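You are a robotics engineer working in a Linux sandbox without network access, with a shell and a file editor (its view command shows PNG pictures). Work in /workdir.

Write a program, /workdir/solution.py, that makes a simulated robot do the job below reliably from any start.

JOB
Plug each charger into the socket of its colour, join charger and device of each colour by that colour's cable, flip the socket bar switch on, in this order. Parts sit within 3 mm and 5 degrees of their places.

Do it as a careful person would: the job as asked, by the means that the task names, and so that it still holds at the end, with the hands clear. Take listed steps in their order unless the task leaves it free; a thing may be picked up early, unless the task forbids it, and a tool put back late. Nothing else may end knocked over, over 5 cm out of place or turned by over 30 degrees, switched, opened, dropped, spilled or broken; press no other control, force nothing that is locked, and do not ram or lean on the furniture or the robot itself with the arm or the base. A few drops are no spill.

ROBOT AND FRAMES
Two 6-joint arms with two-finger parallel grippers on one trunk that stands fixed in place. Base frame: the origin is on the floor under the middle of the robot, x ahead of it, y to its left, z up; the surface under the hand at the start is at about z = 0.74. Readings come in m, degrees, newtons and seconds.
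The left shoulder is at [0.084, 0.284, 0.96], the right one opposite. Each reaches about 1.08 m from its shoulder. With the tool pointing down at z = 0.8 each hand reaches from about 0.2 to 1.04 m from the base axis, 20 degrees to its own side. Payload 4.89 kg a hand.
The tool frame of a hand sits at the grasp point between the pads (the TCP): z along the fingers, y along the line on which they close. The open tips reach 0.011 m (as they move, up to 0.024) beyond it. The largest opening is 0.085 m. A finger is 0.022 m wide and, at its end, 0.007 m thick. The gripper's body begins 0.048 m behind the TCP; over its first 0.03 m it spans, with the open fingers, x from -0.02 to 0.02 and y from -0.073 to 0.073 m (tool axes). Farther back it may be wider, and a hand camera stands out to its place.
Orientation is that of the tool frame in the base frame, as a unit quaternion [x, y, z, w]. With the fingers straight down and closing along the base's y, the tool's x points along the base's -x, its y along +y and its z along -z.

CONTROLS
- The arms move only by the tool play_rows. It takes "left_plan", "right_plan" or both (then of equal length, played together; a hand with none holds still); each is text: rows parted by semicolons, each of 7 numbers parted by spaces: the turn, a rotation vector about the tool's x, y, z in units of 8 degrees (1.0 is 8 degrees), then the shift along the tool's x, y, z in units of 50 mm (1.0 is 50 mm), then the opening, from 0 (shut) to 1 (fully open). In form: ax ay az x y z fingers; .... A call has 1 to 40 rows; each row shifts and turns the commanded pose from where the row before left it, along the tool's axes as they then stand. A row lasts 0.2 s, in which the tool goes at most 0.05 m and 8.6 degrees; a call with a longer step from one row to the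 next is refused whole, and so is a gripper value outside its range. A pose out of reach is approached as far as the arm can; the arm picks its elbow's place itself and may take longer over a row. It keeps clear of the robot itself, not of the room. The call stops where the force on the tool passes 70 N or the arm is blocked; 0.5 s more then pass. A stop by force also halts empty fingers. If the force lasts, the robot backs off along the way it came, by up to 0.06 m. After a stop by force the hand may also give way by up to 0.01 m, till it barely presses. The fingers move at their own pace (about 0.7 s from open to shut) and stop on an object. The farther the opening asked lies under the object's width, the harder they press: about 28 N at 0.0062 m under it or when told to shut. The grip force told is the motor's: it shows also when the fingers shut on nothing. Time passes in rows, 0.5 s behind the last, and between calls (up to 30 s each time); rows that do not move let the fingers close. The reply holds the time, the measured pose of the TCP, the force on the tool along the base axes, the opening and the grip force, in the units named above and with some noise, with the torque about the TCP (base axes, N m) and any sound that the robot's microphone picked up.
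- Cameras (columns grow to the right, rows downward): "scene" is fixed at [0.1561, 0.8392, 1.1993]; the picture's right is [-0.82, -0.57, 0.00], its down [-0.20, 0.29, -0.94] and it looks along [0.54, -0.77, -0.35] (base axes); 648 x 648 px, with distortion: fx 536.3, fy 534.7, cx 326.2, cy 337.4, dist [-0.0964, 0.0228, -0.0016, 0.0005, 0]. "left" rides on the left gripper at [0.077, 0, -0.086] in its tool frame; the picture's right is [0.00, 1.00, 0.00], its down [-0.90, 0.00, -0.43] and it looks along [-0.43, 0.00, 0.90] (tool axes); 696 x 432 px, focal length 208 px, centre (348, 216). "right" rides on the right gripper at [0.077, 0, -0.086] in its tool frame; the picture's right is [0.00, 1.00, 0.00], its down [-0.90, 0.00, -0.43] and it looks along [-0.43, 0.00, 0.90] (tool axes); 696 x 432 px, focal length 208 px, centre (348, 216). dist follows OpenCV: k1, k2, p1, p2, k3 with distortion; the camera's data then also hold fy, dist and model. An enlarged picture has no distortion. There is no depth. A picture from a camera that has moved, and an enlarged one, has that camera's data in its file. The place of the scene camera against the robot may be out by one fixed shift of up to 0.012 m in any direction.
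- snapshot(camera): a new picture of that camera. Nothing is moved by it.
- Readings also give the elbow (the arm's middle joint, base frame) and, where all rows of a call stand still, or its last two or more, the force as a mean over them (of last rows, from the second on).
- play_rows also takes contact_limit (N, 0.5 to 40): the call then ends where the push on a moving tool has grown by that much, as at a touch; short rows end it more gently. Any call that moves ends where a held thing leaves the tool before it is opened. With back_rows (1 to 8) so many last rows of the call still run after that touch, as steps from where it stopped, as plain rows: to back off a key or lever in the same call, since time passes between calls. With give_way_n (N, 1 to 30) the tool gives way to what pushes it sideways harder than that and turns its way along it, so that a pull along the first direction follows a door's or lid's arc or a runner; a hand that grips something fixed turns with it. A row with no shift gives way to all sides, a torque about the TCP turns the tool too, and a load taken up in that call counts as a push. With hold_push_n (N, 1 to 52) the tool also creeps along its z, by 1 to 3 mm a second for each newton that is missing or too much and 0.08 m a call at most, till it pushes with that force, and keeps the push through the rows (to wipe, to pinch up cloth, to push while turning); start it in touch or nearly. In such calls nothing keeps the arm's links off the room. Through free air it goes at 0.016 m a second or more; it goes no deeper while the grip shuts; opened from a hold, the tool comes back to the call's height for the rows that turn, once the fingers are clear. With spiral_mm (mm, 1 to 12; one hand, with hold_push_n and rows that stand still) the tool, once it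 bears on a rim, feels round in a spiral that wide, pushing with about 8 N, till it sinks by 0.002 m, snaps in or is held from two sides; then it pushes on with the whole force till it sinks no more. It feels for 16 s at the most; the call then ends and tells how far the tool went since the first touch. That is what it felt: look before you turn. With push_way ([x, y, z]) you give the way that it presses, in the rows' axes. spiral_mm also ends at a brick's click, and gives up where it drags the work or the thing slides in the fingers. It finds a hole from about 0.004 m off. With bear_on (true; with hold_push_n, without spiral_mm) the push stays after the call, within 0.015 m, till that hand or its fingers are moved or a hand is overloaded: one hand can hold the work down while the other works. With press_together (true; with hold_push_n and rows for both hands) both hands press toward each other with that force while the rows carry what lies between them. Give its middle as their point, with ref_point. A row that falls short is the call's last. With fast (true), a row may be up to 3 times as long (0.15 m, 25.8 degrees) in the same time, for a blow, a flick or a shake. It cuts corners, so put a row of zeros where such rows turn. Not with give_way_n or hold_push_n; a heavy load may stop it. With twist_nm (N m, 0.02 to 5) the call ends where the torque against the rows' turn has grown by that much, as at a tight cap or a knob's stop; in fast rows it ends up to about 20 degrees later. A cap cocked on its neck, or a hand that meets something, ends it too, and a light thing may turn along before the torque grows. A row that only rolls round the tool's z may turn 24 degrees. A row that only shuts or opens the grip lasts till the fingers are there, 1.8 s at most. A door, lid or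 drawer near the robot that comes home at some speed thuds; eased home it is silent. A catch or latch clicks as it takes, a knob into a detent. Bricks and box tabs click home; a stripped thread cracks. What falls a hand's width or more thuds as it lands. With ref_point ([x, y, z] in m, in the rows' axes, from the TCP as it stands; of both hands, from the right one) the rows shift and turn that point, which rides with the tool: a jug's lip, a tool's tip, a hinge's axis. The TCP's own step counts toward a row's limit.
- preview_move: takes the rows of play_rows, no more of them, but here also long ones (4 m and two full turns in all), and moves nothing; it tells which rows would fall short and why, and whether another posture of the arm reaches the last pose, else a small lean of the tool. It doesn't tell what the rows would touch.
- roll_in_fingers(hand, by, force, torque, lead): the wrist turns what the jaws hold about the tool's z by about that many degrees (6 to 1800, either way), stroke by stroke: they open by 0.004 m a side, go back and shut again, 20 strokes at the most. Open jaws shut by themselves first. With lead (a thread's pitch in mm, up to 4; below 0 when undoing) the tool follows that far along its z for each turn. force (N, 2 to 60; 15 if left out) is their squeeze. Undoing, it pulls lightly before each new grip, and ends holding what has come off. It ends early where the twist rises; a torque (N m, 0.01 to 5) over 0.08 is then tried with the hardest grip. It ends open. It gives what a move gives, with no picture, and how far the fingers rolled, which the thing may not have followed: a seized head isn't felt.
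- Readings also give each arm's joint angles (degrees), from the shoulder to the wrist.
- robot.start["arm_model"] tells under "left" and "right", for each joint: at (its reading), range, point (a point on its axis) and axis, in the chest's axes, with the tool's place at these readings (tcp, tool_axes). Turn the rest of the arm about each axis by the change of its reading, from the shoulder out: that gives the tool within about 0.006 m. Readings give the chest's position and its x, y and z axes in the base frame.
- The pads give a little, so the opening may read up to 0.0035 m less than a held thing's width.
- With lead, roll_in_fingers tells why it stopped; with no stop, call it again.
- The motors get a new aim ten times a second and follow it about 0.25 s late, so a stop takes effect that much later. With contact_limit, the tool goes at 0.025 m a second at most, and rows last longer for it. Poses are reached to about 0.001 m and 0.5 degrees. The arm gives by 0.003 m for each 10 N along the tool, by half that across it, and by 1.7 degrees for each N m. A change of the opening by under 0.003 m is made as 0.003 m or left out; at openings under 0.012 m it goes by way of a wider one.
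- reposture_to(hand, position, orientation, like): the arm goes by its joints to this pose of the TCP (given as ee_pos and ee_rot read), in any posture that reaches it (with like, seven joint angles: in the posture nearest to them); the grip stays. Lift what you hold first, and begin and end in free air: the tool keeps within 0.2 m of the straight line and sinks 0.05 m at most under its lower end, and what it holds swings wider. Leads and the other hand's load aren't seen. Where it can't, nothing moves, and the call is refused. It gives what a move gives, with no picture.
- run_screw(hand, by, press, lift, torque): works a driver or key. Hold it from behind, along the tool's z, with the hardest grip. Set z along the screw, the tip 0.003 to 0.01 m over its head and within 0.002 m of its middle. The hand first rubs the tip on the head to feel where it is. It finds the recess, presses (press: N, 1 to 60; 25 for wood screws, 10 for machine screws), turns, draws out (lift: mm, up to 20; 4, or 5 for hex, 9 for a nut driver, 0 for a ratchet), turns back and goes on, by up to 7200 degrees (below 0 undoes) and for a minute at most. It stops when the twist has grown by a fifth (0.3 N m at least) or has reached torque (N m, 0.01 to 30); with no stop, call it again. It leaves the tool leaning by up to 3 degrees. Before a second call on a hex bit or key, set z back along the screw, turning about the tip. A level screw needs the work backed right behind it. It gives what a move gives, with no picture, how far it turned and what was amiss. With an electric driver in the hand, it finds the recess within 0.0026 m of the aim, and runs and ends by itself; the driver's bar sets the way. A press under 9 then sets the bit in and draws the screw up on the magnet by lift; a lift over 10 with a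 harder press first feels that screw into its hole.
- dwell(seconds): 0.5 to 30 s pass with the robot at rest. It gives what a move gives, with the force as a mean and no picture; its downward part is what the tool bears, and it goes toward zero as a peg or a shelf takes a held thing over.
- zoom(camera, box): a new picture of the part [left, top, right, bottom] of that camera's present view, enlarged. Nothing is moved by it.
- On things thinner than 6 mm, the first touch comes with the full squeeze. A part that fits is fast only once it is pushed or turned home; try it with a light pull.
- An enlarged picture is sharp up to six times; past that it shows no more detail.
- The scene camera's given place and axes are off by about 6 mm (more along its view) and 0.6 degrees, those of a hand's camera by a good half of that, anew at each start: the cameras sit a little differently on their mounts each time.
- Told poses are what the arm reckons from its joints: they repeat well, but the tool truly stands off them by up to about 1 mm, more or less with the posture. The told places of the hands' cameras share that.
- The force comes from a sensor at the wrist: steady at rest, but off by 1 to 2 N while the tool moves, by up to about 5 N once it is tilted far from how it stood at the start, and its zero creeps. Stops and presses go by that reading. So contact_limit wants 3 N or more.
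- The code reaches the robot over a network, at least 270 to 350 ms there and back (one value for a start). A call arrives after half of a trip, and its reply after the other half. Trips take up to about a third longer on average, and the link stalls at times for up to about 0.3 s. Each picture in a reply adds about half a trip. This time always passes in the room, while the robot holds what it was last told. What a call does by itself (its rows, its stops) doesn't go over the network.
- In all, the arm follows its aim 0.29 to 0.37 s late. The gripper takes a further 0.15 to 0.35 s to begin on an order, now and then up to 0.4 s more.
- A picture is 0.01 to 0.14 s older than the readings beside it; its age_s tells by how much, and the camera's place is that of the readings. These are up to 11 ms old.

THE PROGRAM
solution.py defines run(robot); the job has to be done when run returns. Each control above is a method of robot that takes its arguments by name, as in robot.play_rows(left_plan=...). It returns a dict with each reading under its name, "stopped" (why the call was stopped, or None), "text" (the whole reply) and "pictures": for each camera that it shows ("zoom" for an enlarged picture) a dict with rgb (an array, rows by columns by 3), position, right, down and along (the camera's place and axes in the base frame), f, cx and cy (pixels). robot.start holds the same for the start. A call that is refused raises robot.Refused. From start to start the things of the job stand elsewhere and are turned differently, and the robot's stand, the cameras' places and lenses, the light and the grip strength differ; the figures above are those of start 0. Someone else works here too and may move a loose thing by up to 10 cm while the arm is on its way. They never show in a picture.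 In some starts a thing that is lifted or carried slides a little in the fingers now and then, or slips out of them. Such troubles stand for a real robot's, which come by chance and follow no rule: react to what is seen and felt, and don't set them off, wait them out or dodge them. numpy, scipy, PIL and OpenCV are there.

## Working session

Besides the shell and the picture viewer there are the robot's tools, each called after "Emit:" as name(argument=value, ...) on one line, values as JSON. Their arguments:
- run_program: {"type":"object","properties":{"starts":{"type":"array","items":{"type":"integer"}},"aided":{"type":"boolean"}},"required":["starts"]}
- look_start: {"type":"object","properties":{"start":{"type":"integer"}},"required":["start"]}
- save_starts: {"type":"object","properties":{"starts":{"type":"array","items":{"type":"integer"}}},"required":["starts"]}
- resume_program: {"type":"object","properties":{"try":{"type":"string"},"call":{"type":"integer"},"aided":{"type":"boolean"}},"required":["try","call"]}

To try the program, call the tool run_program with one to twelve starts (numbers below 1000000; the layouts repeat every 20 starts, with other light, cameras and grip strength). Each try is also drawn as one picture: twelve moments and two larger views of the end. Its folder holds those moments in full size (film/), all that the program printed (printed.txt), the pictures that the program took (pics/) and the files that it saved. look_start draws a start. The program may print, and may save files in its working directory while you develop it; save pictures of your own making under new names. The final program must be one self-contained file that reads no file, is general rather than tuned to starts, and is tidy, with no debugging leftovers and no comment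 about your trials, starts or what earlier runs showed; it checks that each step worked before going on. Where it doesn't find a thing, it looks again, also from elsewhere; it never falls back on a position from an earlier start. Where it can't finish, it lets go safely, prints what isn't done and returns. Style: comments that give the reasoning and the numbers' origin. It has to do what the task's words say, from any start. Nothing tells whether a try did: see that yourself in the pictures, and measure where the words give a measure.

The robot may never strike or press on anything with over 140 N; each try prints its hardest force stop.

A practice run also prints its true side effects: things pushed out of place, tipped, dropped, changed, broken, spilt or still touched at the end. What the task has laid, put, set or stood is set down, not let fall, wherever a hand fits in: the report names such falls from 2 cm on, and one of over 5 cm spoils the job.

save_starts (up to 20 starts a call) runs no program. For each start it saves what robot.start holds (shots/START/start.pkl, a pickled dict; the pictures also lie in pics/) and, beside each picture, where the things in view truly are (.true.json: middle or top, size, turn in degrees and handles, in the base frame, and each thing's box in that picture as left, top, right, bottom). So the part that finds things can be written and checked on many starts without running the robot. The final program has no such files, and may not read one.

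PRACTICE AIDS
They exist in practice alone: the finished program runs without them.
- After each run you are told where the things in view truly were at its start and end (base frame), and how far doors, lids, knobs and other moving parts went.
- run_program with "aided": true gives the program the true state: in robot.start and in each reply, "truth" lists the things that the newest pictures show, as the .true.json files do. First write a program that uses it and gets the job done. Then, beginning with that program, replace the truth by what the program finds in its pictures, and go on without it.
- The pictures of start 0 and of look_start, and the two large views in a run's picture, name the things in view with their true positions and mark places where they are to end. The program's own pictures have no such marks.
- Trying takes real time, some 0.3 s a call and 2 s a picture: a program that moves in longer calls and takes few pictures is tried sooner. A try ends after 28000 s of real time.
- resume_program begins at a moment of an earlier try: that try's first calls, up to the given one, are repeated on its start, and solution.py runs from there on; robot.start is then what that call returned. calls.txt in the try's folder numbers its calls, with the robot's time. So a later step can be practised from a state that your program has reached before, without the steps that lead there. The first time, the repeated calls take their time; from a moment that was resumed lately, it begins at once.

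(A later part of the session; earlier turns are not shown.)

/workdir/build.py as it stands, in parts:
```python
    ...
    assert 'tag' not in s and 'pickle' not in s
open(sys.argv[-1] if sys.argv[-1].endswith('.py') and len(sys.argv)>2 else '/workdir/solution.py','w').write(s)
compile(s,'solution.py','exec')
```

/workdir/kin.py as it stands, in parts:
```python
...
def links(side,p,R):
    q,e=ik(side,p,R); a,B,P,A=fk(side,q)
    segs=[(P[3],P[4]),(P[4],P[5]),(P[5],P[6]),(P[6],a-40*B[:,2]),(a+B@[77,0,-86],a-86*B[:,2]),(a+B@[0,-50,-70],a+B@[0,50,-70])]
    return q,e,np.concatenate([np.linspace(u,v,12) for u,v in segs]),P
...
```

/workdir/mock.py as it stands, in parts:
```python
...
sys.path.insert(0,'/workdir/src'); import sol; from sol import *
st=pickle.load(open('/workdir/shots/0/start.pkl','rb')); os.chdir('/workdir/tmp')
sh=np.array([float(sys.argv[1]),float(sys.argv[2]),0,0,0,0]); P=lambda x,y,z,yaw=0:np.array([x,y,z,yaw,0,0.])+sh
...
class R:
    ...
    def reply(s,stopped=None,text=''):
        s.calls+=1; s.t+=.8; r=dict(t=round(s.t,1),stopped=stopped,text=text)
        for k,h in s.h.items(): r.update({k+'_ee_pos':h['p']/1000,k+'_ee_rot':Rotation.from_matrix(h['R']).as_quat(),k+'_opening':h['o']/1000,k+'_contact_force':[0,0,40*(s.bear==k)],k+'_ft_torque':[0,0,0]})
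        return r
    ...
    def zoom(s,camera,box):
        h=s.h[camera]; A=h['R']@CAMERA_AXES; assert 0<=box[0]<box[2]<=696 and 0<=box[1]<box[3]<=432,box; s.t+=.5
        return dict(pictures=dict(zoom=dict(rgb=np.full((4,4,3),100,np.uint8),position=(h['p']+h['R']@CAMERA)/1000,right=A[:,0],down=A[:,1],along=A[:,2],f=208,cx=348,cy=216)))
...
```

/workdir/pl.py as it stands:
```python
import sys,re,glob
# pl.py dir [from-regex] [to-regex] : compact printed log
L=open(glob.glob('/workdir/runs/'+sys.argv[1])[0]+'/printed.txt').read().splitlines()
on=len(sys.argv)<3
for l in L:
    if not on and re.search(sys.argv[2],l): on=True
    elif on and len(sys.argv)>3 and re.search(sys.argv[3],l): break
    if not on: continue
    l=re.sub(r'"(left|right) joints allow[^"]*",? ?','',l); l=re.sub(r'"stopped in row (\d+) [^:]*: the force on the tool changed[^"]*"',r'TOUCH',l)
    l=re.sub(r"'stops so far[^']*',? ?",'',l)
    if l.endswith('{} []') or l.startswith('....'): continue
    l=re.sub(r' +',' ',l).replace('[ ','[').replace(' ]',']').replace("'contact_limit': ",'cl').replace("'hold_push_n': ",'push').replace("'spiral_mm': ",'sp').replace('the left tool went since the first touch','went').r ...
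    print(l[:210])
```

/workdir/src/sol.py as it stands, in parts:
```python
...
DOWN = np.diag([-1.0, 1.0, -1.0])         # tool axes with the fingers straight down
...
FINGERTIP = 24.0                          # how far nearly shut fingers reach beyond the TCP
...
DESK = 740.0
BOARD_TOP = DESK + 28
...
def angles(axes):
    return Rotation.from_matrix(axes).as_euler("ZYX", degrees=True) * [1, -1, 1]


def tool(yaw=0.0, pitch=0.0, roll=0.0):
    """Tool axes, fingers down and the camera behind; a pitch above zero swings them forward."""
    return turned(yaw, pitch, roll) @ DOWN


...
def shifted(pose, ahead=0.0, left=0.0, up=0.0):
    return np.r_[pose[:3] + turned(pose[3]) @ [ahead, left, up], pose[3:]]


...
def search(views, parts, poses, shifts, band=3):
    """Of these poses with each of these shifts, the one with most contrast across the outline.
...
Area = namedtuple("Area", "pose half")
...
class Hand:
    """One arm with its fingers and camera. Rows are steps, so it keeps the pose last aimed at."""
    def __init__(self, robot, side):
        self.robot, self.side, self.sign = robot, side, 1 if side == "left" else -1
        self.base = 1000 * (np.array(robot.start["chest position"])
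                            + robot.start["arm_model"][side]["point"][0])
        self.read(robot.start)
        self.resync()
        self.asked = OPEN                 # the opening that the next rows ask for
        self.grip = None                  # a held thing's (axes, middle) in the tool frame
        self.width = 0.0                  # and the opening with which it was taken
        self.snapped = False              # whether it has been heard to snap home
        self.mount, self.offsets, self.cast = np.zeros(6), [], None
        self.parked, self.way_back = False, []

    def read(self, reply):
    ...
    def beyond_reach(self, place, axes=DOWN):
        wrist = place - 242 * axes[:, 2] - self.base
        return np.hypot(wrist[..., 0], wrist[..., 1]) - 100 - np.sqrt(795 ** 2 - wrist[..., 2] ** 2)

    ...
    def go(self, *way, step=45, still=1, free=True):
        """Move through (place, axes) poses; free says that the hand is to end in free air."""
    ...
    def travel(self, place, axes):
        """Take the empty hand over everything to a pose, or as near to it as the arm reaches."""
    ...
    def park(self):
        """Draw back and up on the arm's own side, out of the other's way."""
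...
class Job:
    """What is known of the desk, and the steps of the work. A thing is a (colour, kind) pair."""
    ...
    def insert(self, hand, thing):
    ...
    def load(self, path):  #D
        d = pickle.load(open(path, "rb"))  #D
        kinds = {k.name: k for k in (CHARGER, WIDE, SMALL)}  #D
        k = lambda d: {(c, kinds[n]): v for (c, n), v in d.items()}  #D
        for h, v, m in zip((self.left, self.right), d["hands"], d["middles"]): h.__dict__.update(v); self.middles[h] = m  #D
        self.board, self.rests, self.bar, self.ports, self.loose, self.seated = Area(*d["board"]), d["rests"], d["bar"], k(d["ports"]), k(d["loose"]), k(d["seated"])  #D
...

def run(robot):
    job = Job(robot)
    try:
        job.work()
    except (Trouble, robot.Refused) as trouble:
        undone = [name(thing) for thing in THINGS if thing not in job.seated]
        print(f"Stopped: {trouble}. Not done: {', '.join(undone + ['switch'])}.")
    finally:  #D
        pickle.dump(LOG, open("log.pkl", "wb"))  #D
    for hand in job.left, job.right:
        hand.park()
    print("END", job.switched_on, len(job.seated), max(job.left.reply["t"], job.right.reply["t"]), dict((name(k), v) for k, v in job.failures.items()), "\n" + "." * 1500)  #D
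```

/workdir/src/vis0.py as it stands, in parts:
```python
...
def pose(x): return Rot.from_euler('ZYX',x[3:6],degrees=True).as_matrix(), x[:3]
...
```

```bash
cd /workdir && ls runs/016_start8 runs/016_start8/film | head -60; cat lm.py mont.py; grep -n "def see_held" -A32 src/sol_015.py
```

```text
runs/016_start8:
calls.txt
film
film.png
fit_018_port.jpg
fit_020_port.jpg
fit_022_port.jpg
fit_024_port.jpg
fit_026_lying.jpg
fit_028_lying.jpg
fit_030_lying.jpg
fit_032_lying.jpg
fit_034_lying.jpg
fit_035_held.jpg
fit_036_held.jpg
fit_038_lying.jpg
fit_040_lying.jpg
fit_041_held.jpg
fit_042_held.jpg
fit_044_lying.jpg
fit_046_lying.jpg
fit_047_held.jpg
fit_048_held.jpg
fit_049_held.jpg
fit_051_lying.jpg
fit_052_held.jpg
fit_053_held.jpg
fit_055_lying.jpg
fit_057_lying.jpg
fit_058_held.jpg
fit_059_held.jpg
fit_060_held.jpg
fit_062_port.jpg
fit_064_lying.jpg
fit_065_held.jpg
fit_066_held.jpg
fit_066_slot.jpg
fit_068_port.jpg
fit_070_lying.jpg
fit_071_held.jpg
fit_072_held.jpg
fit_072_slot.jpg
fit_074_port.jpg
fit_076_lying.jpg
fit_077_held.jpg
fit_078_held.jpg
fit_078_slot.jpg
fit_080_port.jpg
fit_082_lying.jpg
fit_083_held.jpg
fit_084_held.jpg
fit_084_slot.jpg
fit_085_held.jpg
fit_085_slot.jpg
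fit_087_port.jpg
fit_089_lying.jpg
fit_090_held.jpg
fit_091_held.jpg
fit_091_slot.jpg
fit_093_port.jpg
import sys,pickle,glob,cv2
from mont import mont
# lm.py dir tags|a:b cols scale
d=glob.glob('runs/'+sys.argv[1]+'*')[0]
L=pickle.load(open(d+'/log.pkl','rb'))
q=sys.argv[2]
if ':' in q: a,b=map(int,q.split(':')); K=range(a,min(b,len(L)))
elif q[0].isdigit(): K=list(map(int,q.split(',')))
else: K=[i for i,l in enumerate(L) if l['tag'] in q.split(',')]
mont([L[k]['pic']['rgb'][...,::-1].copy() for k in K],sys.argv[5] if len(sys.argv)>5 else 'v/a.png',int(sys.argv[3]) if len(sys.argv)>3 else 3,float(sys.argv[4]) if len(sys.argv)>4 else .75,['%d %s'%(k,L[k]['tag']) for k in K])
import sys, cv2, numpy as np
def mont(files, out, cols=3, scale=1.0, labels=None):
    ims=[cv2.imread(f) if isinstance(f,str) else f for f in files]
    ims=[cv2.resize(i,None,fx=scale,fy=scale,interpolation=cv2.INTER_AREA if scale<1 else cv2.INTER_CUBIC) for i in ims]
    h=max(i.shape[0] for i in ims); w=max(i.shape[1] for i in ims)
    rows=(len(ims)+cols-1)//cols
    M=np.zeros((rows*h,cols*w,3),np.uint8)
    for k,i in enumerate(ims):
        r,c=divmod(k,cols); M[r*h:r*h+i.shape[0],c*w:c*w+i.shape[1]]=i
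        t=labels[k] if labels else (files[k][-28:] if isinstance(files[k],str) else str(k))
        cv2.putText(M,t,(c*w+4,r*h+14),0,0.45,(0,255,255),1)
    cv2.imwrite(out,M)
if __name__=='__main__':
    mont(sys.argv[4:],sys.argv[1],int(sys.argv[2]),float(sys.argv[3]))
```

```bash
cd /workdir && grep -n "held=True" -B14 -A22 src/sol_015.py | sed -n 1,110p; python3 lm.py 016_start8 survey 2 1.0
```

```text
914-            hand.touch(place + 4 * Z, place - 3 * Z, axes)
915-            print("   floor at", hand.place[2] - place[2])  #D
916-            blocked = hand.place[2] > place[2] + 3
917-            hand.go((np.r_[place[:2], max(hand.place[2] + 1.2, place[2] + 0.5)], axes))
918-        if blocked:
919-            raise Trouble(f"a finger met something beside the {name(thing)}")
920-        # The pads centre it and set it square; a pitch under 4 degrees is the pictures' noise.
921-        middle = pose[:3] - hand.axes[:, 1] * ((pose[:3] - hand.place) @ hand.axes[:, 1])
922-        hand.take_hold(np.r_[middle, pose[3], pose[4] * (abs(pose[4]) > 4), 0], width)
923-        self.look_at_held(hand, thing, "taken")  #D
924-
925-    def look_at_held(self, hand, thing, tag=None):  #D
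926-        pose, kind = hand.held_pose(), thing[1]  #D
927-        view = hand.look(placed(corners([tip(kind) + 3, kind.body[1] / 2, kind.body[2] / 2]), pose), tag=tag)  #D
928:        fit([view], shape(*thing, held=True), pose, [3, 1, 0, 1, 4, 0], 2, tag=tag)  #D
929-        print("   believed", pose)  #D
930-#D
931-    def tall_things(self, but):
932-        chargers = [pose for thing, pose in {**self.loose, **self.seated}.items()
933-                    if thing[1] is CHARGER and thing != but]
934-        return [self.board, *(Area(pose, np.divide(CHARGER.body[:2], 2)) for pose in chargers)]
935-
936-    def carry(self, hand, thing, goal):
937-        """Bring the held thing over a goal: low and round the tall things, else over them."""
938-        start, kind = hand.held_pose(), thing[1]
939-        (x0, y0), (x1, y1), back = start[:2], goal[:2], min(start[0], goal[0]) - 80
940-        for bends in [], [(x0, y1)], [(x1, y0)], [(back, y0), (back, y1)]:
941-            path, height = np.array([(x0, y0), *bends, (x1, y1)]), max(CARRY, start[2])
942-            passed = np.linspace(path[:-1], path[1:], 60).reshape(-1, 2)
943-            if not any(within(area, passed, tip(kind) + 2).any() for area in self.tall_things(thing)):
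944-                break
945-        else:
946-            path, height = path[[0, -1]], max(TALLEST_DEVICE + 8 + kind.body[2] / 2, start[2])
947-        print("   carry", path.ravel(), height)  #D
948-        way = [np.r_[x0, y0, height, start[3:]], *(level([*p, height], goal[3]) for p in path[1:])]
949-        hand.go(*map(hand.bringing, way), step=24)
950-
--
1007-
1008-    def leave_board(self, hand):
1009-        if not hand.parked:
1010-            place, axes = hand.place, hand.axes
1011-            hand.go((place + 20 * Z, axes), (place + [0, hand.sign * 50, 90], axes),
1012-                    (np.array([place[0] - 40, hand.sign * 290, DESK + 210]), tool(hand.sign * 60)))
1013-            hand.park()
1014-
1015-    def take_aim(self, hand, thing):
1016-        """See the held thing and its opening in one picture, which cancels the camera's errors.
1017-
1018-        One picture can't tell how far off they are, so both keep the heights known so far.
1019-        Returns the line of sight."""
1020-        (colour, kind), pose, port = thing, hand.held_pose(), self.ports[thing]
1021:        parts, opening = shape(colour, kind, held=True), port_shape(colour, kind)
1022-        view = hand.look(np.r_[placed(parts[0].vertices, pose),
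1023-                               placed(opening[0].vertices + 4 * X, port)], tag="aim")
1024-        pitches = [pose + [0, 0, 0, 0, pitch, 0] for pitch in range(-12, 13, 4)]
1025-        pose = search([view], parts, pitches, grid((6, 0, 0), 0.4) @ turned(pose[3]).T)
1026-        pose, support = fit([view], parts, pose, [3, 1, 0, 1, 4, 0], 1.2, tag="held")
1027-        print("   believed", hand.held_pose())  #D
1028-        if support < 0.4:
1029-            raise Trouble(f"the {name(thing)} does not sit in the fingers as it should")
1030-        hand.regard_as_held(pose)
1031-        if kind in PLUGS:                 # a charger hides its socket
1032-            port = search([view], opening, [port], grid((3, 3, 0), 0.4))
1033-            port, support = fit([view], opening, port, [2, 2, 0, 0, 0, 0], 0.8, tag="slot")
1034-            if support < 0.4:
1035-                raise Trouble(f"the opening for the {name(thing)} is not where it was")
1036-            self.ports[thing] = port
1037-        return placed(tip(kind) * X, pose) - view.eye
1038-
1039-    def insert(self, hand, thing):
1040-        kind = thing[1]
1041-        way = turned(self.ports[thing][3])[:, 0]
1042-
1043-        def before(gap):
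```

View /workdir/v/a.png

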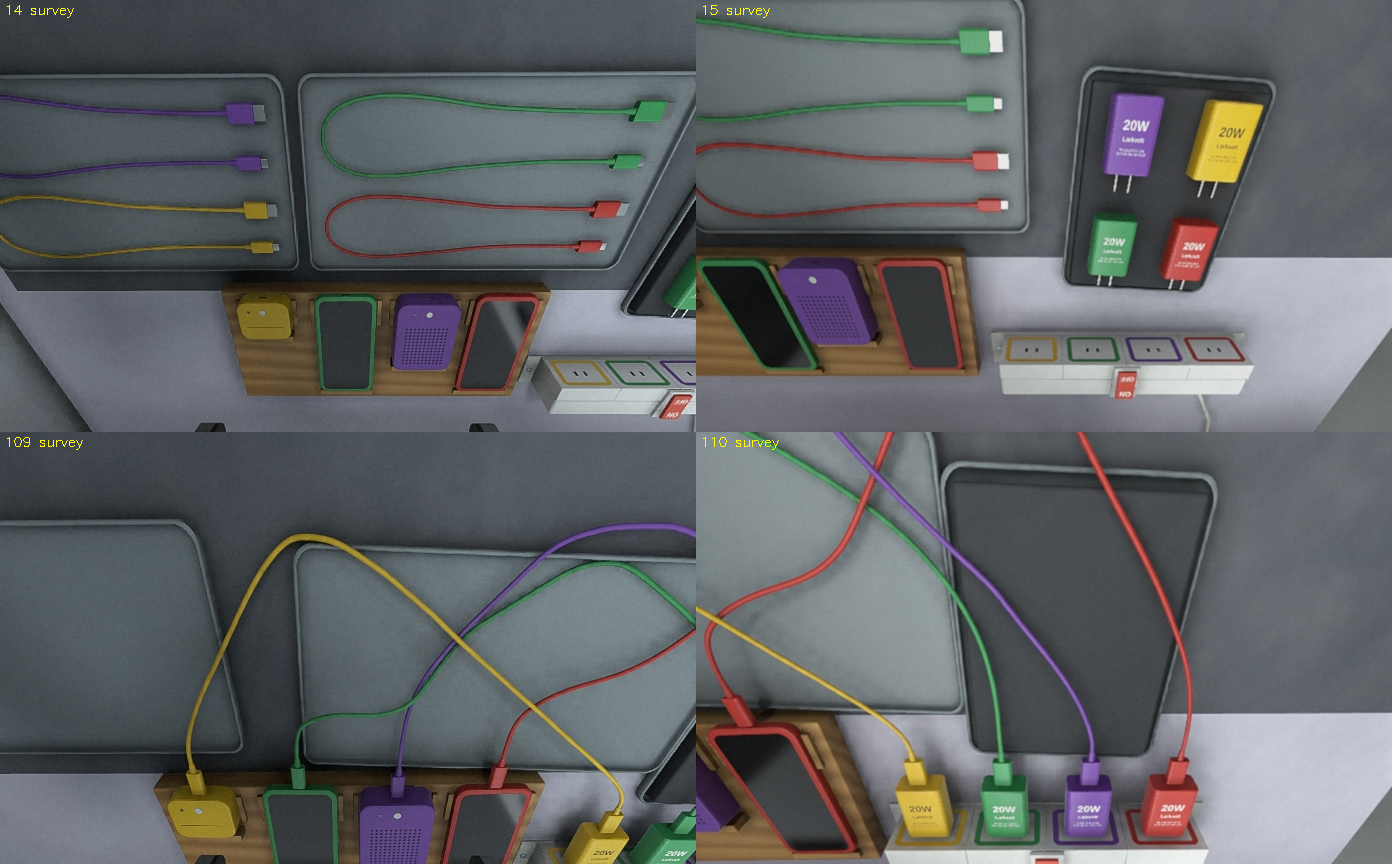

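```bash
cd /workdir && cat > tmp/st1.py <<'E'
import re,glob,numpy as np
for d in sorted(glob.glob('/workdir/runs/01[456]_*')):
    o={'c':[],'w':[],'s':[]}; H=[]; drops=0; first=False
    for l in open(d+'/printed.txt'):
        if m:=re.match(r'===== (\w+) (\w)',l): k=m[2]; first=True
        elif first and "'contact_limit': 4" in l:
            o[k].append(float(re.search(r' o (\S+)',l)[1])); first=False
        if m:=re.search(r"holder \[(.*?)\]",l): H.append(float(m[1].split()[2]))
        if 'left the tool' in l: drops+=1
    print(d[-11:],' | '.join(' '.join('%.1f'%v for v in o[k]) for k in 'cws'),'holder',np.percentile(H,[0,50,100]).round() if H else '', 'drops',drops)
E
python3 tmp/st1.py; grep -h "left the tool" runs/0*/printed.txt | cut -c1-200 | head -20; python3 pl.py 016_start2 '===== red small' '===== purple small' | tail -32
```

```text
014_start10  |  |  holder  drops 0
014_start14  |  |  holder  drops 0
014_start18  |  |  holder  drops 0
014_start19  |  |  holder  drops 0
/014_start4  |  |  holder  drops 0
/014_start5  |  |  holder  drops 0
/014_start6  |  |  holder  drops 0
/014_start7  |  |  holder  drops 0
/015_start0 40.0 40.0 40.0 |  |  holder  drops 0
015_start10 40.0 40.0 40.0 40.0 | 15.8 15.8 15.8 15.8 | 12.2 12.2 12.2 12.2 12.2 holder  drops 0
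015_start12 39.9 39.9 39.9 39.9 39.9 | 15.8 15.8 15.8 15.8 | 12.5 12.5 12.5 holder  drops 0
015_start17 39.9 39.9 39.9 39.9 39.9 | 16.1 16.1 16.1 16.1 | 12.3 12.3 12.3 holder  drops 0
/015_start4 40.0 40.0 40.0 |  |  holder  drops 0
/015_start5 40.0 40.0 40.0 40.0 40.0 40.0 40.0 |  |  holder  drops 0
/016_start1 40.0 40.0 40.0 40.0 | 15.8 15.8 15.8 15.8 | 12.2 12.2 12.2 12.2 holder [45. 47. 49.] drops 0
016_start14 40.0 40.0 40.0 40.0 | 16.0 16.0 16.0 16.0 | 12.4 12.4 12.4 12.4 holder [47. 47. 48.] drops 0
016_start18 40.0 40.0 40.0 40.0 | 16.0 16.0 16.0 16.0 | 12.3 12.3 12.3 12.3 12.3 12.3 12.3 holder [46. 47. 49.] drops 0
/016_start2 39.9 39.9 39.9 39.9 | 16.0 16.0 16.0 16.0 | 12.4 12.4 holder [47. 48. 49.] drops 1
/016_start3 40.0 40.0 40.0 40.0 | 16.0 16.0 16.0 16.0 16.0 16.3 16.3 | 12.5 12.5 12.5 12.5 holder [46. 47. 48.] drops 0
/016_start5 40.0 40.0 40.0 40.0 | 15.8 15.8 15.8 15.8 | 12.2 12.2 12.2 12.2 holder [47. 48. 49.] drops 0
/016_start8 40.0 40.0 40.0 40.0 | 15.9 15.9 15.9 15.9 | 12.6 12.6 12.6 12.6 holder [46. 48. 49.] drops 2
/016_start9 40.0 40.0 40.0 40.0 | 16.1 16.1 16.1 16.1 | 12.4 12.4 12.4 12.4 holder [46. 47. 49.] drops 0
l pre t 7.7 [0.727 0.387 0.843] e [-33.7 -24.9  51.3] [ 0.2 -0.1 -3.7] F [-0.4  0.1  0.5] T [-0.01, -0.06, 0.0] o 0.0293 0.0 stopped in row 5 (left hand): the held thing left the tool; the commanded p
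   l t 338.8 [706.5  85.7 839.9] [80.5 -7.4 -0.5] F [0.2 0.3 0.1] o 0.0 {} ['stops so far: 1, the hardest at 70 N', 'stopped in row 14 (left hand): the held thing left the tool; the commanded pose is 
   l t 198.5 [698.6 303.6 836.9] [-1.8 -0.2 -0.1] F [-0.2 -0.5  0. ] o 8.9 {} ['stopped in row 6 (left hand): the held thing left the tool; the commanded pose is now the measured one']
   l t 377.2 [702.  303.1 812.8] [ 0.6 -0.2 -0.2] F [-1.5 -1.4  4.4] o 0.0 {} ['stopped in row 5 (left hand): the held thing left the tool; the commanded pose is now the measured one']
 held [0.7 0 0. 0.5 1.7 0.] 0.79
 rest [903. -49.8 793.7]
 missed right [903. -49.8 807.7] [-1.8 1.3 -1.9]
 r t 292.0 [904. -50.2 795.4] [-108.9 -38. -0.1] F [0.7 1.3 1.6] o 0.0 {cl5} [TOUCH]
 r t 295.6 [903.6 -50.7 795.] [-108.1 -39.4 0.8] F [-7.8 -1.5 39.] o 0.0 {push48, 'bear_on': True} []
 believed [728.9 8.9 776.3 -0.6 -0.1 -0.3]
 fit 46 held [727.8 8.5 777.1 -0.4 -0.3 -0.3] 0.75
 held [-0.6 -0.4 0 0.1 -0.2 0.] 0.75
 fit 46 slot [756. 8.5 776.3 -0.7 0 0.] 1.00
 l t 300.5 [735.1 9.2 797.2] [-0.8 -1.5 -0.5] F [-0.4 0.8 -0.3] o 12.4 {cl4} [TOUCH]
 tip t [-0.4 -0.1 -0.] 0 False [-0.4 -0.2 -0.1]
 l t 302.4 [737.6 9.3 797.3] [-0.9 -1.6 -0.6] F [-6.2 0.6 1.4] o 12.4 {push9} ['holder [-8.3 -1. 46.7] [903.7 -50.7 795.]']
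 tip l [2.1 -0.1 0.] 6 False [-0.5 -0.3 -0.3]
 l t 319.6 [739.8 9.2 797.] [-1.1 -1.7 0.3] F [-7.7 0.5 2.] o 12.4 {push9, sp2} ['went: [0.0018, -0.0002, -0.0001]', 'holder [-8.1 -1.5 46.9] [904. -50.6 795.]']
 tip s [4.2 0.1 -0.3] 8 False [-0.8 -0.4 0.7]
 l t 322.2 [745.7 9.5 797.2] [-1.1 -2.3 -0.1] F [-14.6 1. 4.4] o 12.4 {push20} ['heard: snap', 'stopped in row 9 (right hand): the force on the tool passed its limit at 70 N (the readings are from after the sto
 tip p [9.9 0.2 -0.3] 15 True [-0.8 -1. 0.2]
 missed left [726. 9.5 797.6] [-5.8 -0.1 1.2]
 believed [722.6 8.8 777.5 -0.8 -0.3 0.2]
 fit 47 held [727.2 9.4 774. -0.8 8. 0.2] 0.63
 fit 47 held [721.6 9.2 780.6 -0.9 6.1 0.2] 0.66
 held [-1. 0.4 3.1 -0.1 6.4 0.] 0.66
 fit 47 slot [754.8 7.7 776.3 -0.7 0 0.] 0.00
 trouble: the opening for the red small plug is not where it was
 missed right [820. -290. 950.] [-1.6 -1.6 9.6]
 carry [721.6 9.2 704.7 92.7] 822.15
 l t 338.8 [706.5 85.7 839.9] [80.5 -7.4 -0.5] F [0.2 0.3 0.1] o 0.0 {} ['stopped in row 14 (left hand): the held thing left the tool; the commanded pose is now the measured one']
===== red small plug 1 left t 338.8
 trouble: the board with the devices is not to be seen
 trouble: the board with the devices is not to be seen
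 trouble: the board with the devices is not to be seen
 trouble: the board with the devices is not to be seen
```

```bash
cd /workdir && grep -n "bear_on" src/sol_015.py; grep -h "rest \[" runs/015_*/printed.txt runs/016_start1[48]/printed.txt runs/016_start1/printed.txt | tr '\n' ' '; cat > tmp/k2.py <<'E'
import sys,pickle,glob; sys.path.insert(0,'/workdir'); import os; os.chdir('/workdir')
import importlib.util
spec=importlib.util.spec_from_file_location('sol','src/sol.py'); S=importlib.util.module_from_spec(spec); spec.loader.exec_module(S)
from kin import links,ik,fk,np
np.set_printoptions(precision=0,suppress=True)
for run in ('016_start18','016_start14','016_start1','016_start2'):
    f=sorted(glob.glob('runs/%s/state_*.pkl'%run),key=os.path.getmtime); d=pickle.load(open(sorted(f,key=lambda s:float(s.split('_')[-1][:-4]))[0],'rb'))
    board=S.Area(*d['board']); rests=d['rests']; base=np.array([60,420,960.])
    class H: base=base
    for col in ('yellow','green'):
        port=d['ports'][col,'small plug']; wanted=S.shifted(port,148,45)
        print(run,col,port[:3],'board',board.pose[:2],board.half)
        for lean,swing in ((38,108),(43,114),(48,119),(48,125),(52,120)):
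            axes=S.tool(board.pose[3]+swing,-lean)
            places=np.c_[rests,np.full(len(rests),S.BOARD_TOP)]-axes@[-11,0,S.FINGERTIP]
            b=S.Hand.beyond_reach(H,places,axes)
            k=np.argmin(np.linalg.norm(places[:,:2]-wanted[:2],axis=1)+10*np.maximum(b+5,0))
            q,e,A,P=links('left',places[k],axes)
            _,e2,B,_=links('right',port[:3]+[-20,0,20],S.tool()); _,e2,B2,_=links('right',port[:3]+[-35,0,20],S.tool())
            D=np.linalg.norm(A[:,None]-np.r_[B,B2][None],axis=2)
            print('   ',lean,swing,'rest',rests[k],'lever %.0f beyond %.0f'%(rests[k][1]-port[1],b[k]),'q',q,'err %.1f'%e,'wrist z',P[3:,2],'gap %.0f'%D.min(),np.unravel_index(D.argmin(),D.shape)[0]//12)
E
python3 tmp/k2.py
```

```text
1006:        hand.press(-Z, 48, 0.6, bear_on=True)
   rest [951.1 -46.8 793.7]    rest [937.1 -38.2 793.7]    rest [935.1 -42.2 793.7]    rest [935.1 -42.2 793.7]    rest [950.5 -37.4 793.7]    rest [909.  -52.8 793.7]    rest [909.2 -46.2 793.7]    rest [ 895.2 -127.2  793.7]    rest [848.1   3.2 793.7]    rest [849.1   7.8 793.7]    rest [852.2 -72.2 793.7]    rest [948.1   5.2 793.7]    rest [948.1   9.8 793.7]    rest [925.1 -68.2 793.7]    rest [924.1 -69.2 793.7]    rest [949.1 -45.8 793.7]    rest [938.1 -35.2 793.7]    rest [934.1 -46.2 793.7]    rest [934.1 -46.2 793.7]    rest [939.  -37.2 793.7]    rest [940.  -37.2 793.7]    rest [945.7 -37.3 793.7]    rest [860.9  -2.7 793.7]    rest [859.3   0.9 793.7]    rest [860.3 -79.1 793.7]    rest [ 854.3 -188.1  793.7] 016_start18 yellow [ 800. -276.  778.] board [ 875. -132.] [ 92. 195.]
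    38 108 rest [936 -52] lever 224 beyond -5 q [ 13.  76.  -0.  31. 129.  58. 127.] err 0.0 wrist z [1064.  947.  947.  906.] gap 226 5
    43 114 rest [ 930 -125] lever 151 beyond -7 q [ 17.  80.   0.  27. 139.  59. 140.] err 0.0 wrist z [1035.  918.  918.  897.] gap 157 5
    48 119 rest [ 895 -236] lever 40 beyond -5 q [ 25.  87.   0.  17. 146.  64. 154.] err 0.0 wrist z [982. 888. 888. 887.] gap 54 5
    48 125 rest [ 904 -237] lever 39 beyond -6 q [ 26.  89.  -0.  14. 147.  69. 159.] err 0.0 wrist z [970. 885. 885. 887.] gap 56 5
    52 120 rest [ 909 -238] lever 38 beyond -5 q [ 24.  93.  -0.   8. 146.  63. 156.] err 0.0 wrist z [939. 868. 868. 879.] gap 65 5
016_start18 green [ 803. -181.  778.] board [ 875. -132.] [ 92. 195.]
    38 108 rest [936 -52] lever 129 beyond -5 q [ 13.  76.  -0.  31. 129.  58. 127.] err 0.0 wrist z [1064.  947.  947.  906.] gap 144 5
    43 114 rest [ 933 -123] lever 58 beyond -5 q [ 17.  80.  -0.  26. 138.  59. 140.] err 0.0 wrist z [1031.  918.  918.  897.] gap 93 5
    48 119 rest [ 950 -126] lever 55 beyond -12 q [ 17.  83.  -0.  25. 146.  59. 147.] err 0.0 wrist z [1012.  892.  892.  887.] gap 104 5
    48 125 rest [ 950 -126] lever 55 beyond -22 q [ 18.  81.  -0.  29. 152.  63. 153.] err 0.0 wrist z [1025.  888.  888.  887.] gap 99 5
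    52 120 rest [ 950 -126] lever 55 beyond -24 q [ 16.  83.   0.  28. 154.  57. 150.] err 0.0 wrist z [1014.  873.  873.  879.] gap 103 5
016_start14 yellow [ 801. -226.  778.] board [876. -82.] [ 91. 196.]
    38 108 rest [926 -75] lever 151 beyond -6 q [ 14.  76.  -0.  31. 130.  59. 129.] err 0.0 wrist z [1063.  946.  946.  906.] gap 157 5
    43 114 rest [ 899 -187] lever 39 beyond -5 q [ 22.  81.   0.  25. 140.  62. 144.] err 0.0 wrist z [1024.  915.  915.  897.] gap 58 5
    48 119 rest [ 926 -186] lever 40 beyond -5 q [ 21.  86.  -0.  18. 145.  61. 151.] err 0.0 wrist z [988. 889. 889. 887.] gap 79 5
    48 125 rest [ 937 -185] lever 41 beyond -5 q [ 22.  88.  -0.  16. 146.  66. 156.] err 0.0 wrist z [977. 886. 886. 887.] gap 85 5
    52 120 rest [ 940 -186] lever 40 beyond -5 q [ 20.  91.   0.  11. 147.  60. 153.] err 0.0 wrist z [953. 870. 870. 879.] gap 92 5
016_start14 green [ 802. -130.  778.] board [876. -82.] [ 91. 196.]
    38 108 rest [927 -74] lever 56 beyond -5 q [ 14.  76.   0.  31. 130.  59. 129.] err 0.0 wrist z [1062.  946.  946.  906.] gap 92 5
    43 114 rest [952 -75] lever 55 beyond -7 q [ 14.  79.   0.  29. 137.  57. 136.] err 0.0 wrist z [1040.  921.  921.  897.] gap 110 5
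    48 119 rest [952 -75] lever 55 beyond -30 q [ 13.  78.   0.  36. 151.  57. 144.] err 0.0 wrist z [1052.  894.  894.  887.] gap 106 5
    48 125 rest [952 -75] lever 55 beyond -42 q [ 14.  76.   0.  39. 156.  61. 150.] err 0.0 wrist z [1060.  890.  890.  887.] gap 101 5
    52 120 rest [952 -75] lever 55 beyond -42 q [ 13.  78.  -0.  39. 158.  55. 147.] err 0.0 wrist z [1049.  875.  875.  879.] gap 106 5
016_start1 yellow [ 706. -228.  778.] board [787. -88.] [ 92. 196.]
    38 108 rest [ 857 -195] lever 33 beyond -7 q [ 23.  77.   0.  31. 134.  61. 135.] err 0.0 wrist z [1059.  941.  941.  906.] gap 113 5
    43 114 rest [ 859 -197] lever 31 beyond -30 q [ 23.  75.  -0.  38. 146.  61. 143.] err 0.0 wrist z [1070.  915.  915.  897.] gap 109 5
    48 119 rest [ 859 -198] lever 30 beyond -52 q [ 23.  74.  -0.  44. 158.  61. 150.] err 0.0 wrist z [1074.  890.  890.  887.] gap 105 5
    48 125 rest [ 859 -198] lever 30 beyond -62 q [ 24.  74.   0.  46. 162.  66. 156.] err 0.0 wrist z [1079.  886.  886.  887.] gap 102 5
    52 120 rest [ 859 -200] lever 28 beyond -64 q [ 23.  75.   0.  45. 165.  60. 153.] err 0.0 wrist z [1069.  870.  870.  879.] gap 104 5
016_start1 green [ 711. -133.  778.] board [787. -88.] [ 92. 196.]
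    38 108 rest [862 -85] lever 48 beyond -55 q [ 16.  66.   0.  52. 140.  58. 128.] err 0.0 wrist z [1130.  947.  947.  906.] gap 115 5
    43 114 rest [864 -85] lever 48 beyond -79 q [ 15.  66.  -0.  57. 152.  57. 136.] err 0.0 wrist z [1133.  921.  921.  897.] gap 113 5
    48 119 rest [864 -85] lever 48 beyond -102 q [ 15.  66.   0.  61. 164.  56. 143.] err 0.0 wrist z [1132.  895.  895.  887.] gap 109 5
    48 125 rest [864 -85] lever 48 beyond -114 q [ 16.  66.  -0.  63. 169.  61. 150.] err 0.0 wrist z [1135.  890.  890.  887.] gap 104 5
    52 120 rest [864 -85] lever 48 beyond -114 q [ 15.  67.  -0.  63. 170.  54. 146.] err 0.0 wrist z [1125.  875.  875.  879.] gap 108 5
016_start2 yellow [ 752. -277.  778.] board [ 830. -135.] [ 93. 195.]
    38 108 rest [ 834 -239] lever 38 beyond -5 q [ 26.  78.  -0.  29. 135.  64. 140.] err 0.0 wrist z [1049.  937.  937.  906.] gap 48 5
    43 114 rest [ 865 -239] lever 38 beyond -5 q [ 26.  82.  -0.  24. 141.  63. 147.] err 0.0 wrist z [1020.  913.  913.  897.] gap 71 5
    48 119 rest [ 892 -239] lever 38 beyond -5 q [ 25.  87.  -0.  17. 146.  64. 153.] err 0.0 wrist z [982. 888. 888. 887.] gap 93 5
    48 125 rest [ 902 -239] lever 38 beyond -5 q [ 26.  89.  -0.  14. 146.  68. 159.] err 0.0 wrist z [970. 885. 885. 887.] gap 98 5
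    52 120 rest [ 904 -243] lever 34 beyond -5 q [ 24.  92.   0.   9. 147.  62. 156.] err 0.0 wrist z [943. 869. 869. 879.] gap 102 5
016_start2 green [ 755. -182.  778.] board [ 830. -135.] [ 93. 195.]
    38 108 rest [ 900 -129] lever 53 beyond -5 q [ 18.  77.  -0.  31. 131.  60. 132.] err 0.0 wrist z [1058.  943.  943.  906.] gap 110 5
    43 114 rest [ 906 -130] lever 52 beyond -25 q [ 18.  76.  -0.  37. 144.  59. 140.] err 0.0 wrist z [1066.  918.  918.  897.] gap 111 5
    48 119 rest [ 906 -130] lever 52 beyond -48 q [ 18.  75.   0.  43. 156.  59. 147.] err 0.0 wrist z [1072.  892.  892.  887.] gap 107 5
    48 125 rest [ 906 -130] lever 52 beyond -58 q [ 19.  74.  -0.  45. 161.  63. 153.] err 0.0 wrist z [1078.  888.  888.  887.] gap 102 5
    52 120 rest [ 906 -130] lever 52 beyond -60 q [ 17.  75.  -0.  45. 163.  57. 150.] err 0.0 wrist z [1068.  872.  872.  879.] gap 106 5
```

```bash
cd /workdir && python3 - <<'E'
import pickle
st=pickle.load(open('shots/0/start.pkl','rb')); print(st['arm_model']['left']['range'], st['arm_model']['left']['at'])
src=open('src/sol.py').read()
src=src[:src.index('def run(robot):')]+'''
def run(robot):
    job=Job(robot); L,R=job.left,job.right
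    L.park(); R.asked=12.5
    R.travel(np.array([770.,-276,860]),tool()); R.go((np.array([777.,-276,799]),tool()))
    L.asked=0
    for lean,swing,rest in ((48,119,(895,-236)),(48,125,(904,-237)),(52,120,(909,-238)),(52,125,(925,-240)),(45,122,(890,-236))):
        axes=tool(swing,-lean); place=np.r_[rest,BOARD_TOP]-axes@[-11,0,FINGERTIP]
        way = [(np.array([min(place[0] - 40, 820), 290, DESK + 210]), tool(60)),(place + [0, 50, 90], axes), (place + 14 * Z, axes),(place+4*Z,axes)]
        try:
            L.go(*way[:-1]); L.go(way[-1],still=3)
        except Trouble as t: print(t)
        print(lean,swing,rest,'miss',L.place-way[-1][0],angles(L.axes@DOWN),L.reply['left_joint angles'],L.force,R.place)
        print([l for l in L.reply['text'].split('\\n') if not l.startswith(('left_','right_','chest'))])
        R.go((np.array([788.,-276,799]),tool())); print('  right',R.place,[l for l in R.reply['text'].split('\\n') if not l.startswith(('left_','right_','chest'))]); R.go((np.array([777.,-276,799]),tool()))
        robot.zoom(camera='scene',box=[250,150,550,400]); robot.snapshot(camera='right')
        L.go(*way[-2::-1])
    L.park()
'''
open('solution.py','w').write(src)
E
```

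```text
[[-170.0, 170.0], [-95.0, 112.0], [0.0, 0.0], [2.0, 164.0], [-66.0, 273.0], [-170.0, 170.0], [-175.0, 175.0]] [-10.07, 17.09, 0.0, 87.05, 104.15, 89.99, -10.08]
```

Emit:
run_program(starts=[18])

```text
start 18: the program ran to its end; ended at 84 s after 39 calls; force stops 0; side effects: none; picture: runs/017_start18/film.png
truly, at the start (base frame, m): red charger middle [0.829, 0.291, 0.775], turned 171.0 degrees; green charger middle [0.817, 0.212, 0.775], turned 171.0 degrees; yellow charger middle [0.735, 0.306, 0.775], turned 171.0 degrees; purple charger middle [0.723, 0.227, 0.775], turned 171.0 degrees; red cable middle [0.734, -0.07, 0.746]; red wide plug middle [0.714, 0.094, 0.748], turned 91.0 degrees; red small plug middle [0.754, 0.093, 0.748], turned 88.0 degrees; green cable middle [0.65, -0.07, 0.746]; green wide plug middle [0.63, 0.094, 0.748], turned 91.0 degrees; green small plug middle [0.67, 0.093, 0.748], turned 87.0 degrees; yellow cable middle [0.734, -0.44, 0.746]; yellow wide plug middle [0.714, -0.276, 0.748], turned 91.0 degrees; yellow small plug middle [0.754, -0.277, 0.748], turned 89.0 degrees; purple cable middle [0.65, -0.44, 0.746]; purple wide plug middle [0.63, -0.276, 0.748], turned 91.0 degrees; purple small plug middle [0.67, -0.277, 0.748], turned 89.0 degrees
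truly, at the end (base frame, m): red charger middle [0.829, 0.291, 0.775], turned 171.0 degrees; green charger middle [0.817, 0.212, 0.775], turned 171.0 degrees; yellow charger middle [0.735, 0.306, 0.775], turned 171.0 degrees; purple charger middle [0.723, 0.227, 0.775], turned 171.0 degrees; red cable middle [0.734, -0.07, 0.746]; red wide plug middle [0.714, 0.094, 0.748], turned 91.0 degrees; red small plug middle [0.754, 0.093, 0.748], turned 88.0 degrees; green cable middle [0.65, -0.07, 0.746]; green wide plug middle [0.63, 0.094, 0.748], turned 91.0 degrees; green small plug middle [0.67, 0.093, 0.748], turned 87.0 degrees; yellow cable middle [0.734, -0.44, 0.746]; yellow wide plug middle [0.714, -0.276, 0.748], turned 91.0 degrees; yellow small plug middle [0.754, -0.277, 0.748], turned 89.0 degrees; purple cable middle [0.65, -0.44, 0.746]; purple wide plug middle [0.63, -0.276, 0.748], turned 91.0 degrees; purple small plug middle [0.67, -0.277, 0.748], turned 89.0 degrees
 tool's z of: [320.0, -20.0]"]
  right [ 787.3 -276.7  799.3] ['t: 16.6', "right joints allow a turn about the tool's z of: [170.0, -170.0]"]
48 125 (904, -237) miss [ 0.3  0.2 -0.5] [125.  -47.9  -0.2] [25.7, 88.2, 0.0, 14.2, 146.5, 68.9, 159.5] [-0.7 -0.6  3.1] [ 776.9 -276.4  799.3]
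['t: 29.5', "left joints allow a turn about the tool's z of: [330.0, -10.0]"]
  right [ 787.7 -275.9  799. ] ['t: 31.0', "right joints allow a turn about the tool's z of: [170.0, -170.0]"]
52 120 (909, -238) miss [-0.  -0.3 -0.7] [119.9 -51.8  -0.1] [24.2, 92.4, 0.0, 7.8, 146.1, 62.5, 155.9] [-0.7 -0.8  3.7] [ 777.2 -276.   799. ]
['t: 44.1', "left joints allow a turn about the tool's z of: [330.0, -20.0]"]
  right [ 788.  -275.8  798.8] ['t: 45.5', "right joints allow a turn about the tool's z of: [170.0, -170.0]"]
   l t 56.8 [ 916.5 -221.6  817.7] [125.2 -52.1   0.1] F [-0.8 -0.5  3.7] o 0.0 {} ['left hand out of reach, approached as far as the arm can: row 16 (row 16: joint 3 at its end (1 is at the shoulder); short by 0.015 m and 0.0 degrees)']
   missed left [ 918.  -230.1  805.4] [-1.5  8.5 12.3]
   l t 58.1 [ 916.4 -222.3  813.1] [125.2 -52.1   0.1] F [-0.6 -0.4  3.6] o 0.0 {} ['left hand out of reach, approached as far as the arm can: row 1 (row 1: joint 3 at its end (1 is at the shoulder); short by 0.02 m and 0.0 degrees)']
   missed left [ 918.  -230.1  795.4] [-1.6  7.8 17.7]
52 125 (925, -240) miss [-1.6  7.8 17.7] [125.2 -52.1   0.1] [24.4, 94.5, 0.0, 1.3, 143.7, 66.3, 160.2] [-0.6 -0.4  3.6] [ 777.3 -276.   799.3]
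['t: 58.1', 'left hand out of reach, approached as far as the arm can: row 1 (row 1: joint 3 at its end (1 is at the shoulder); short by 0.02 m and 0.0 degrees)', "left joints allow a turn about the tool's z of: [330.0, -10.0]"]
  right [ 787.8 -275.9  798.9] ['t: 59.5', "right joints allow a turn about the tool's z of: [170.0, -170.0]"]
   l t 63.4 [ 915.8 -223.2  812.3] [125.1 -52.2   0.1] F [-0.6 -0.6  3.6] o 0.0 {} ['left hand out of reach, approached as far as the arm can: row 1 (row 1: joint 3 at its end (1 is at the shoulder); short by 0.01 m and 0.0 degrees)']
   missed left [820. 290. 950.] [  95.8 -513.2 -137.7]
45 122 (890, -236) miss [-0.  -0.3 -0. ] [122.2 -44.9   0.1] [25.8, 85.0, 0.0, 18.8, 144.0, 67.9, 156.1] [-0.6 -0.6  3. ] [ 777.3 -276.1  798.9]
['t: 71.8', "left joints allow a turn about the tool's z of: [330.0, -20.0]"]
  right [ 788.1 -275.7  799.2] ['t: 73.2', "right joints allow a turn about the tool's z of: [170.0, -170.0]"]
```

```bash
cd /workdir && head -3 runs/017_start18/printed.txt | cut -c1-250; ls runs/017_start18/pics | head -20; python3 mont.py v/a.png 2 1.0 $(ls runs/017_start18/pics/*zoom*.png | sed -n '1p;3p') $(ls runs/017_start18/pics/*right*.png | sed -n '2p;4p')
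```

```text
48 119 (895, -236) miss [-0.8 -0.1 -0. ] [118.9 -48.2   0.1] [24.7, 86.4, 0.0, 17.6, 145.8, 63.7, 153.7] [-0.9 -0.5  3.1] [ 776.1 -275.8  799.7]
['t: 15.1', "left joints allow a turn about the tool's z of: [320.0, -20.0]"]
  right [ 787.3 -276.7  799.3] ['t: 16.6', "right joints allow a turn about the tool's z of: [170.0, -170.0]"]
000_left.json
000_left.png
000_right.json
000_right.png
000_scene.json
000_scene.png
010_zoom.json
010_zoom.png
012_right.json
012_right.png
019_zoom.json
019_zoom.png
021_right.json
021_right.png
029_zoom.json
029_zoom.png
030_right.json
030_right.png
038_zoom.json
038_zoom.png
```

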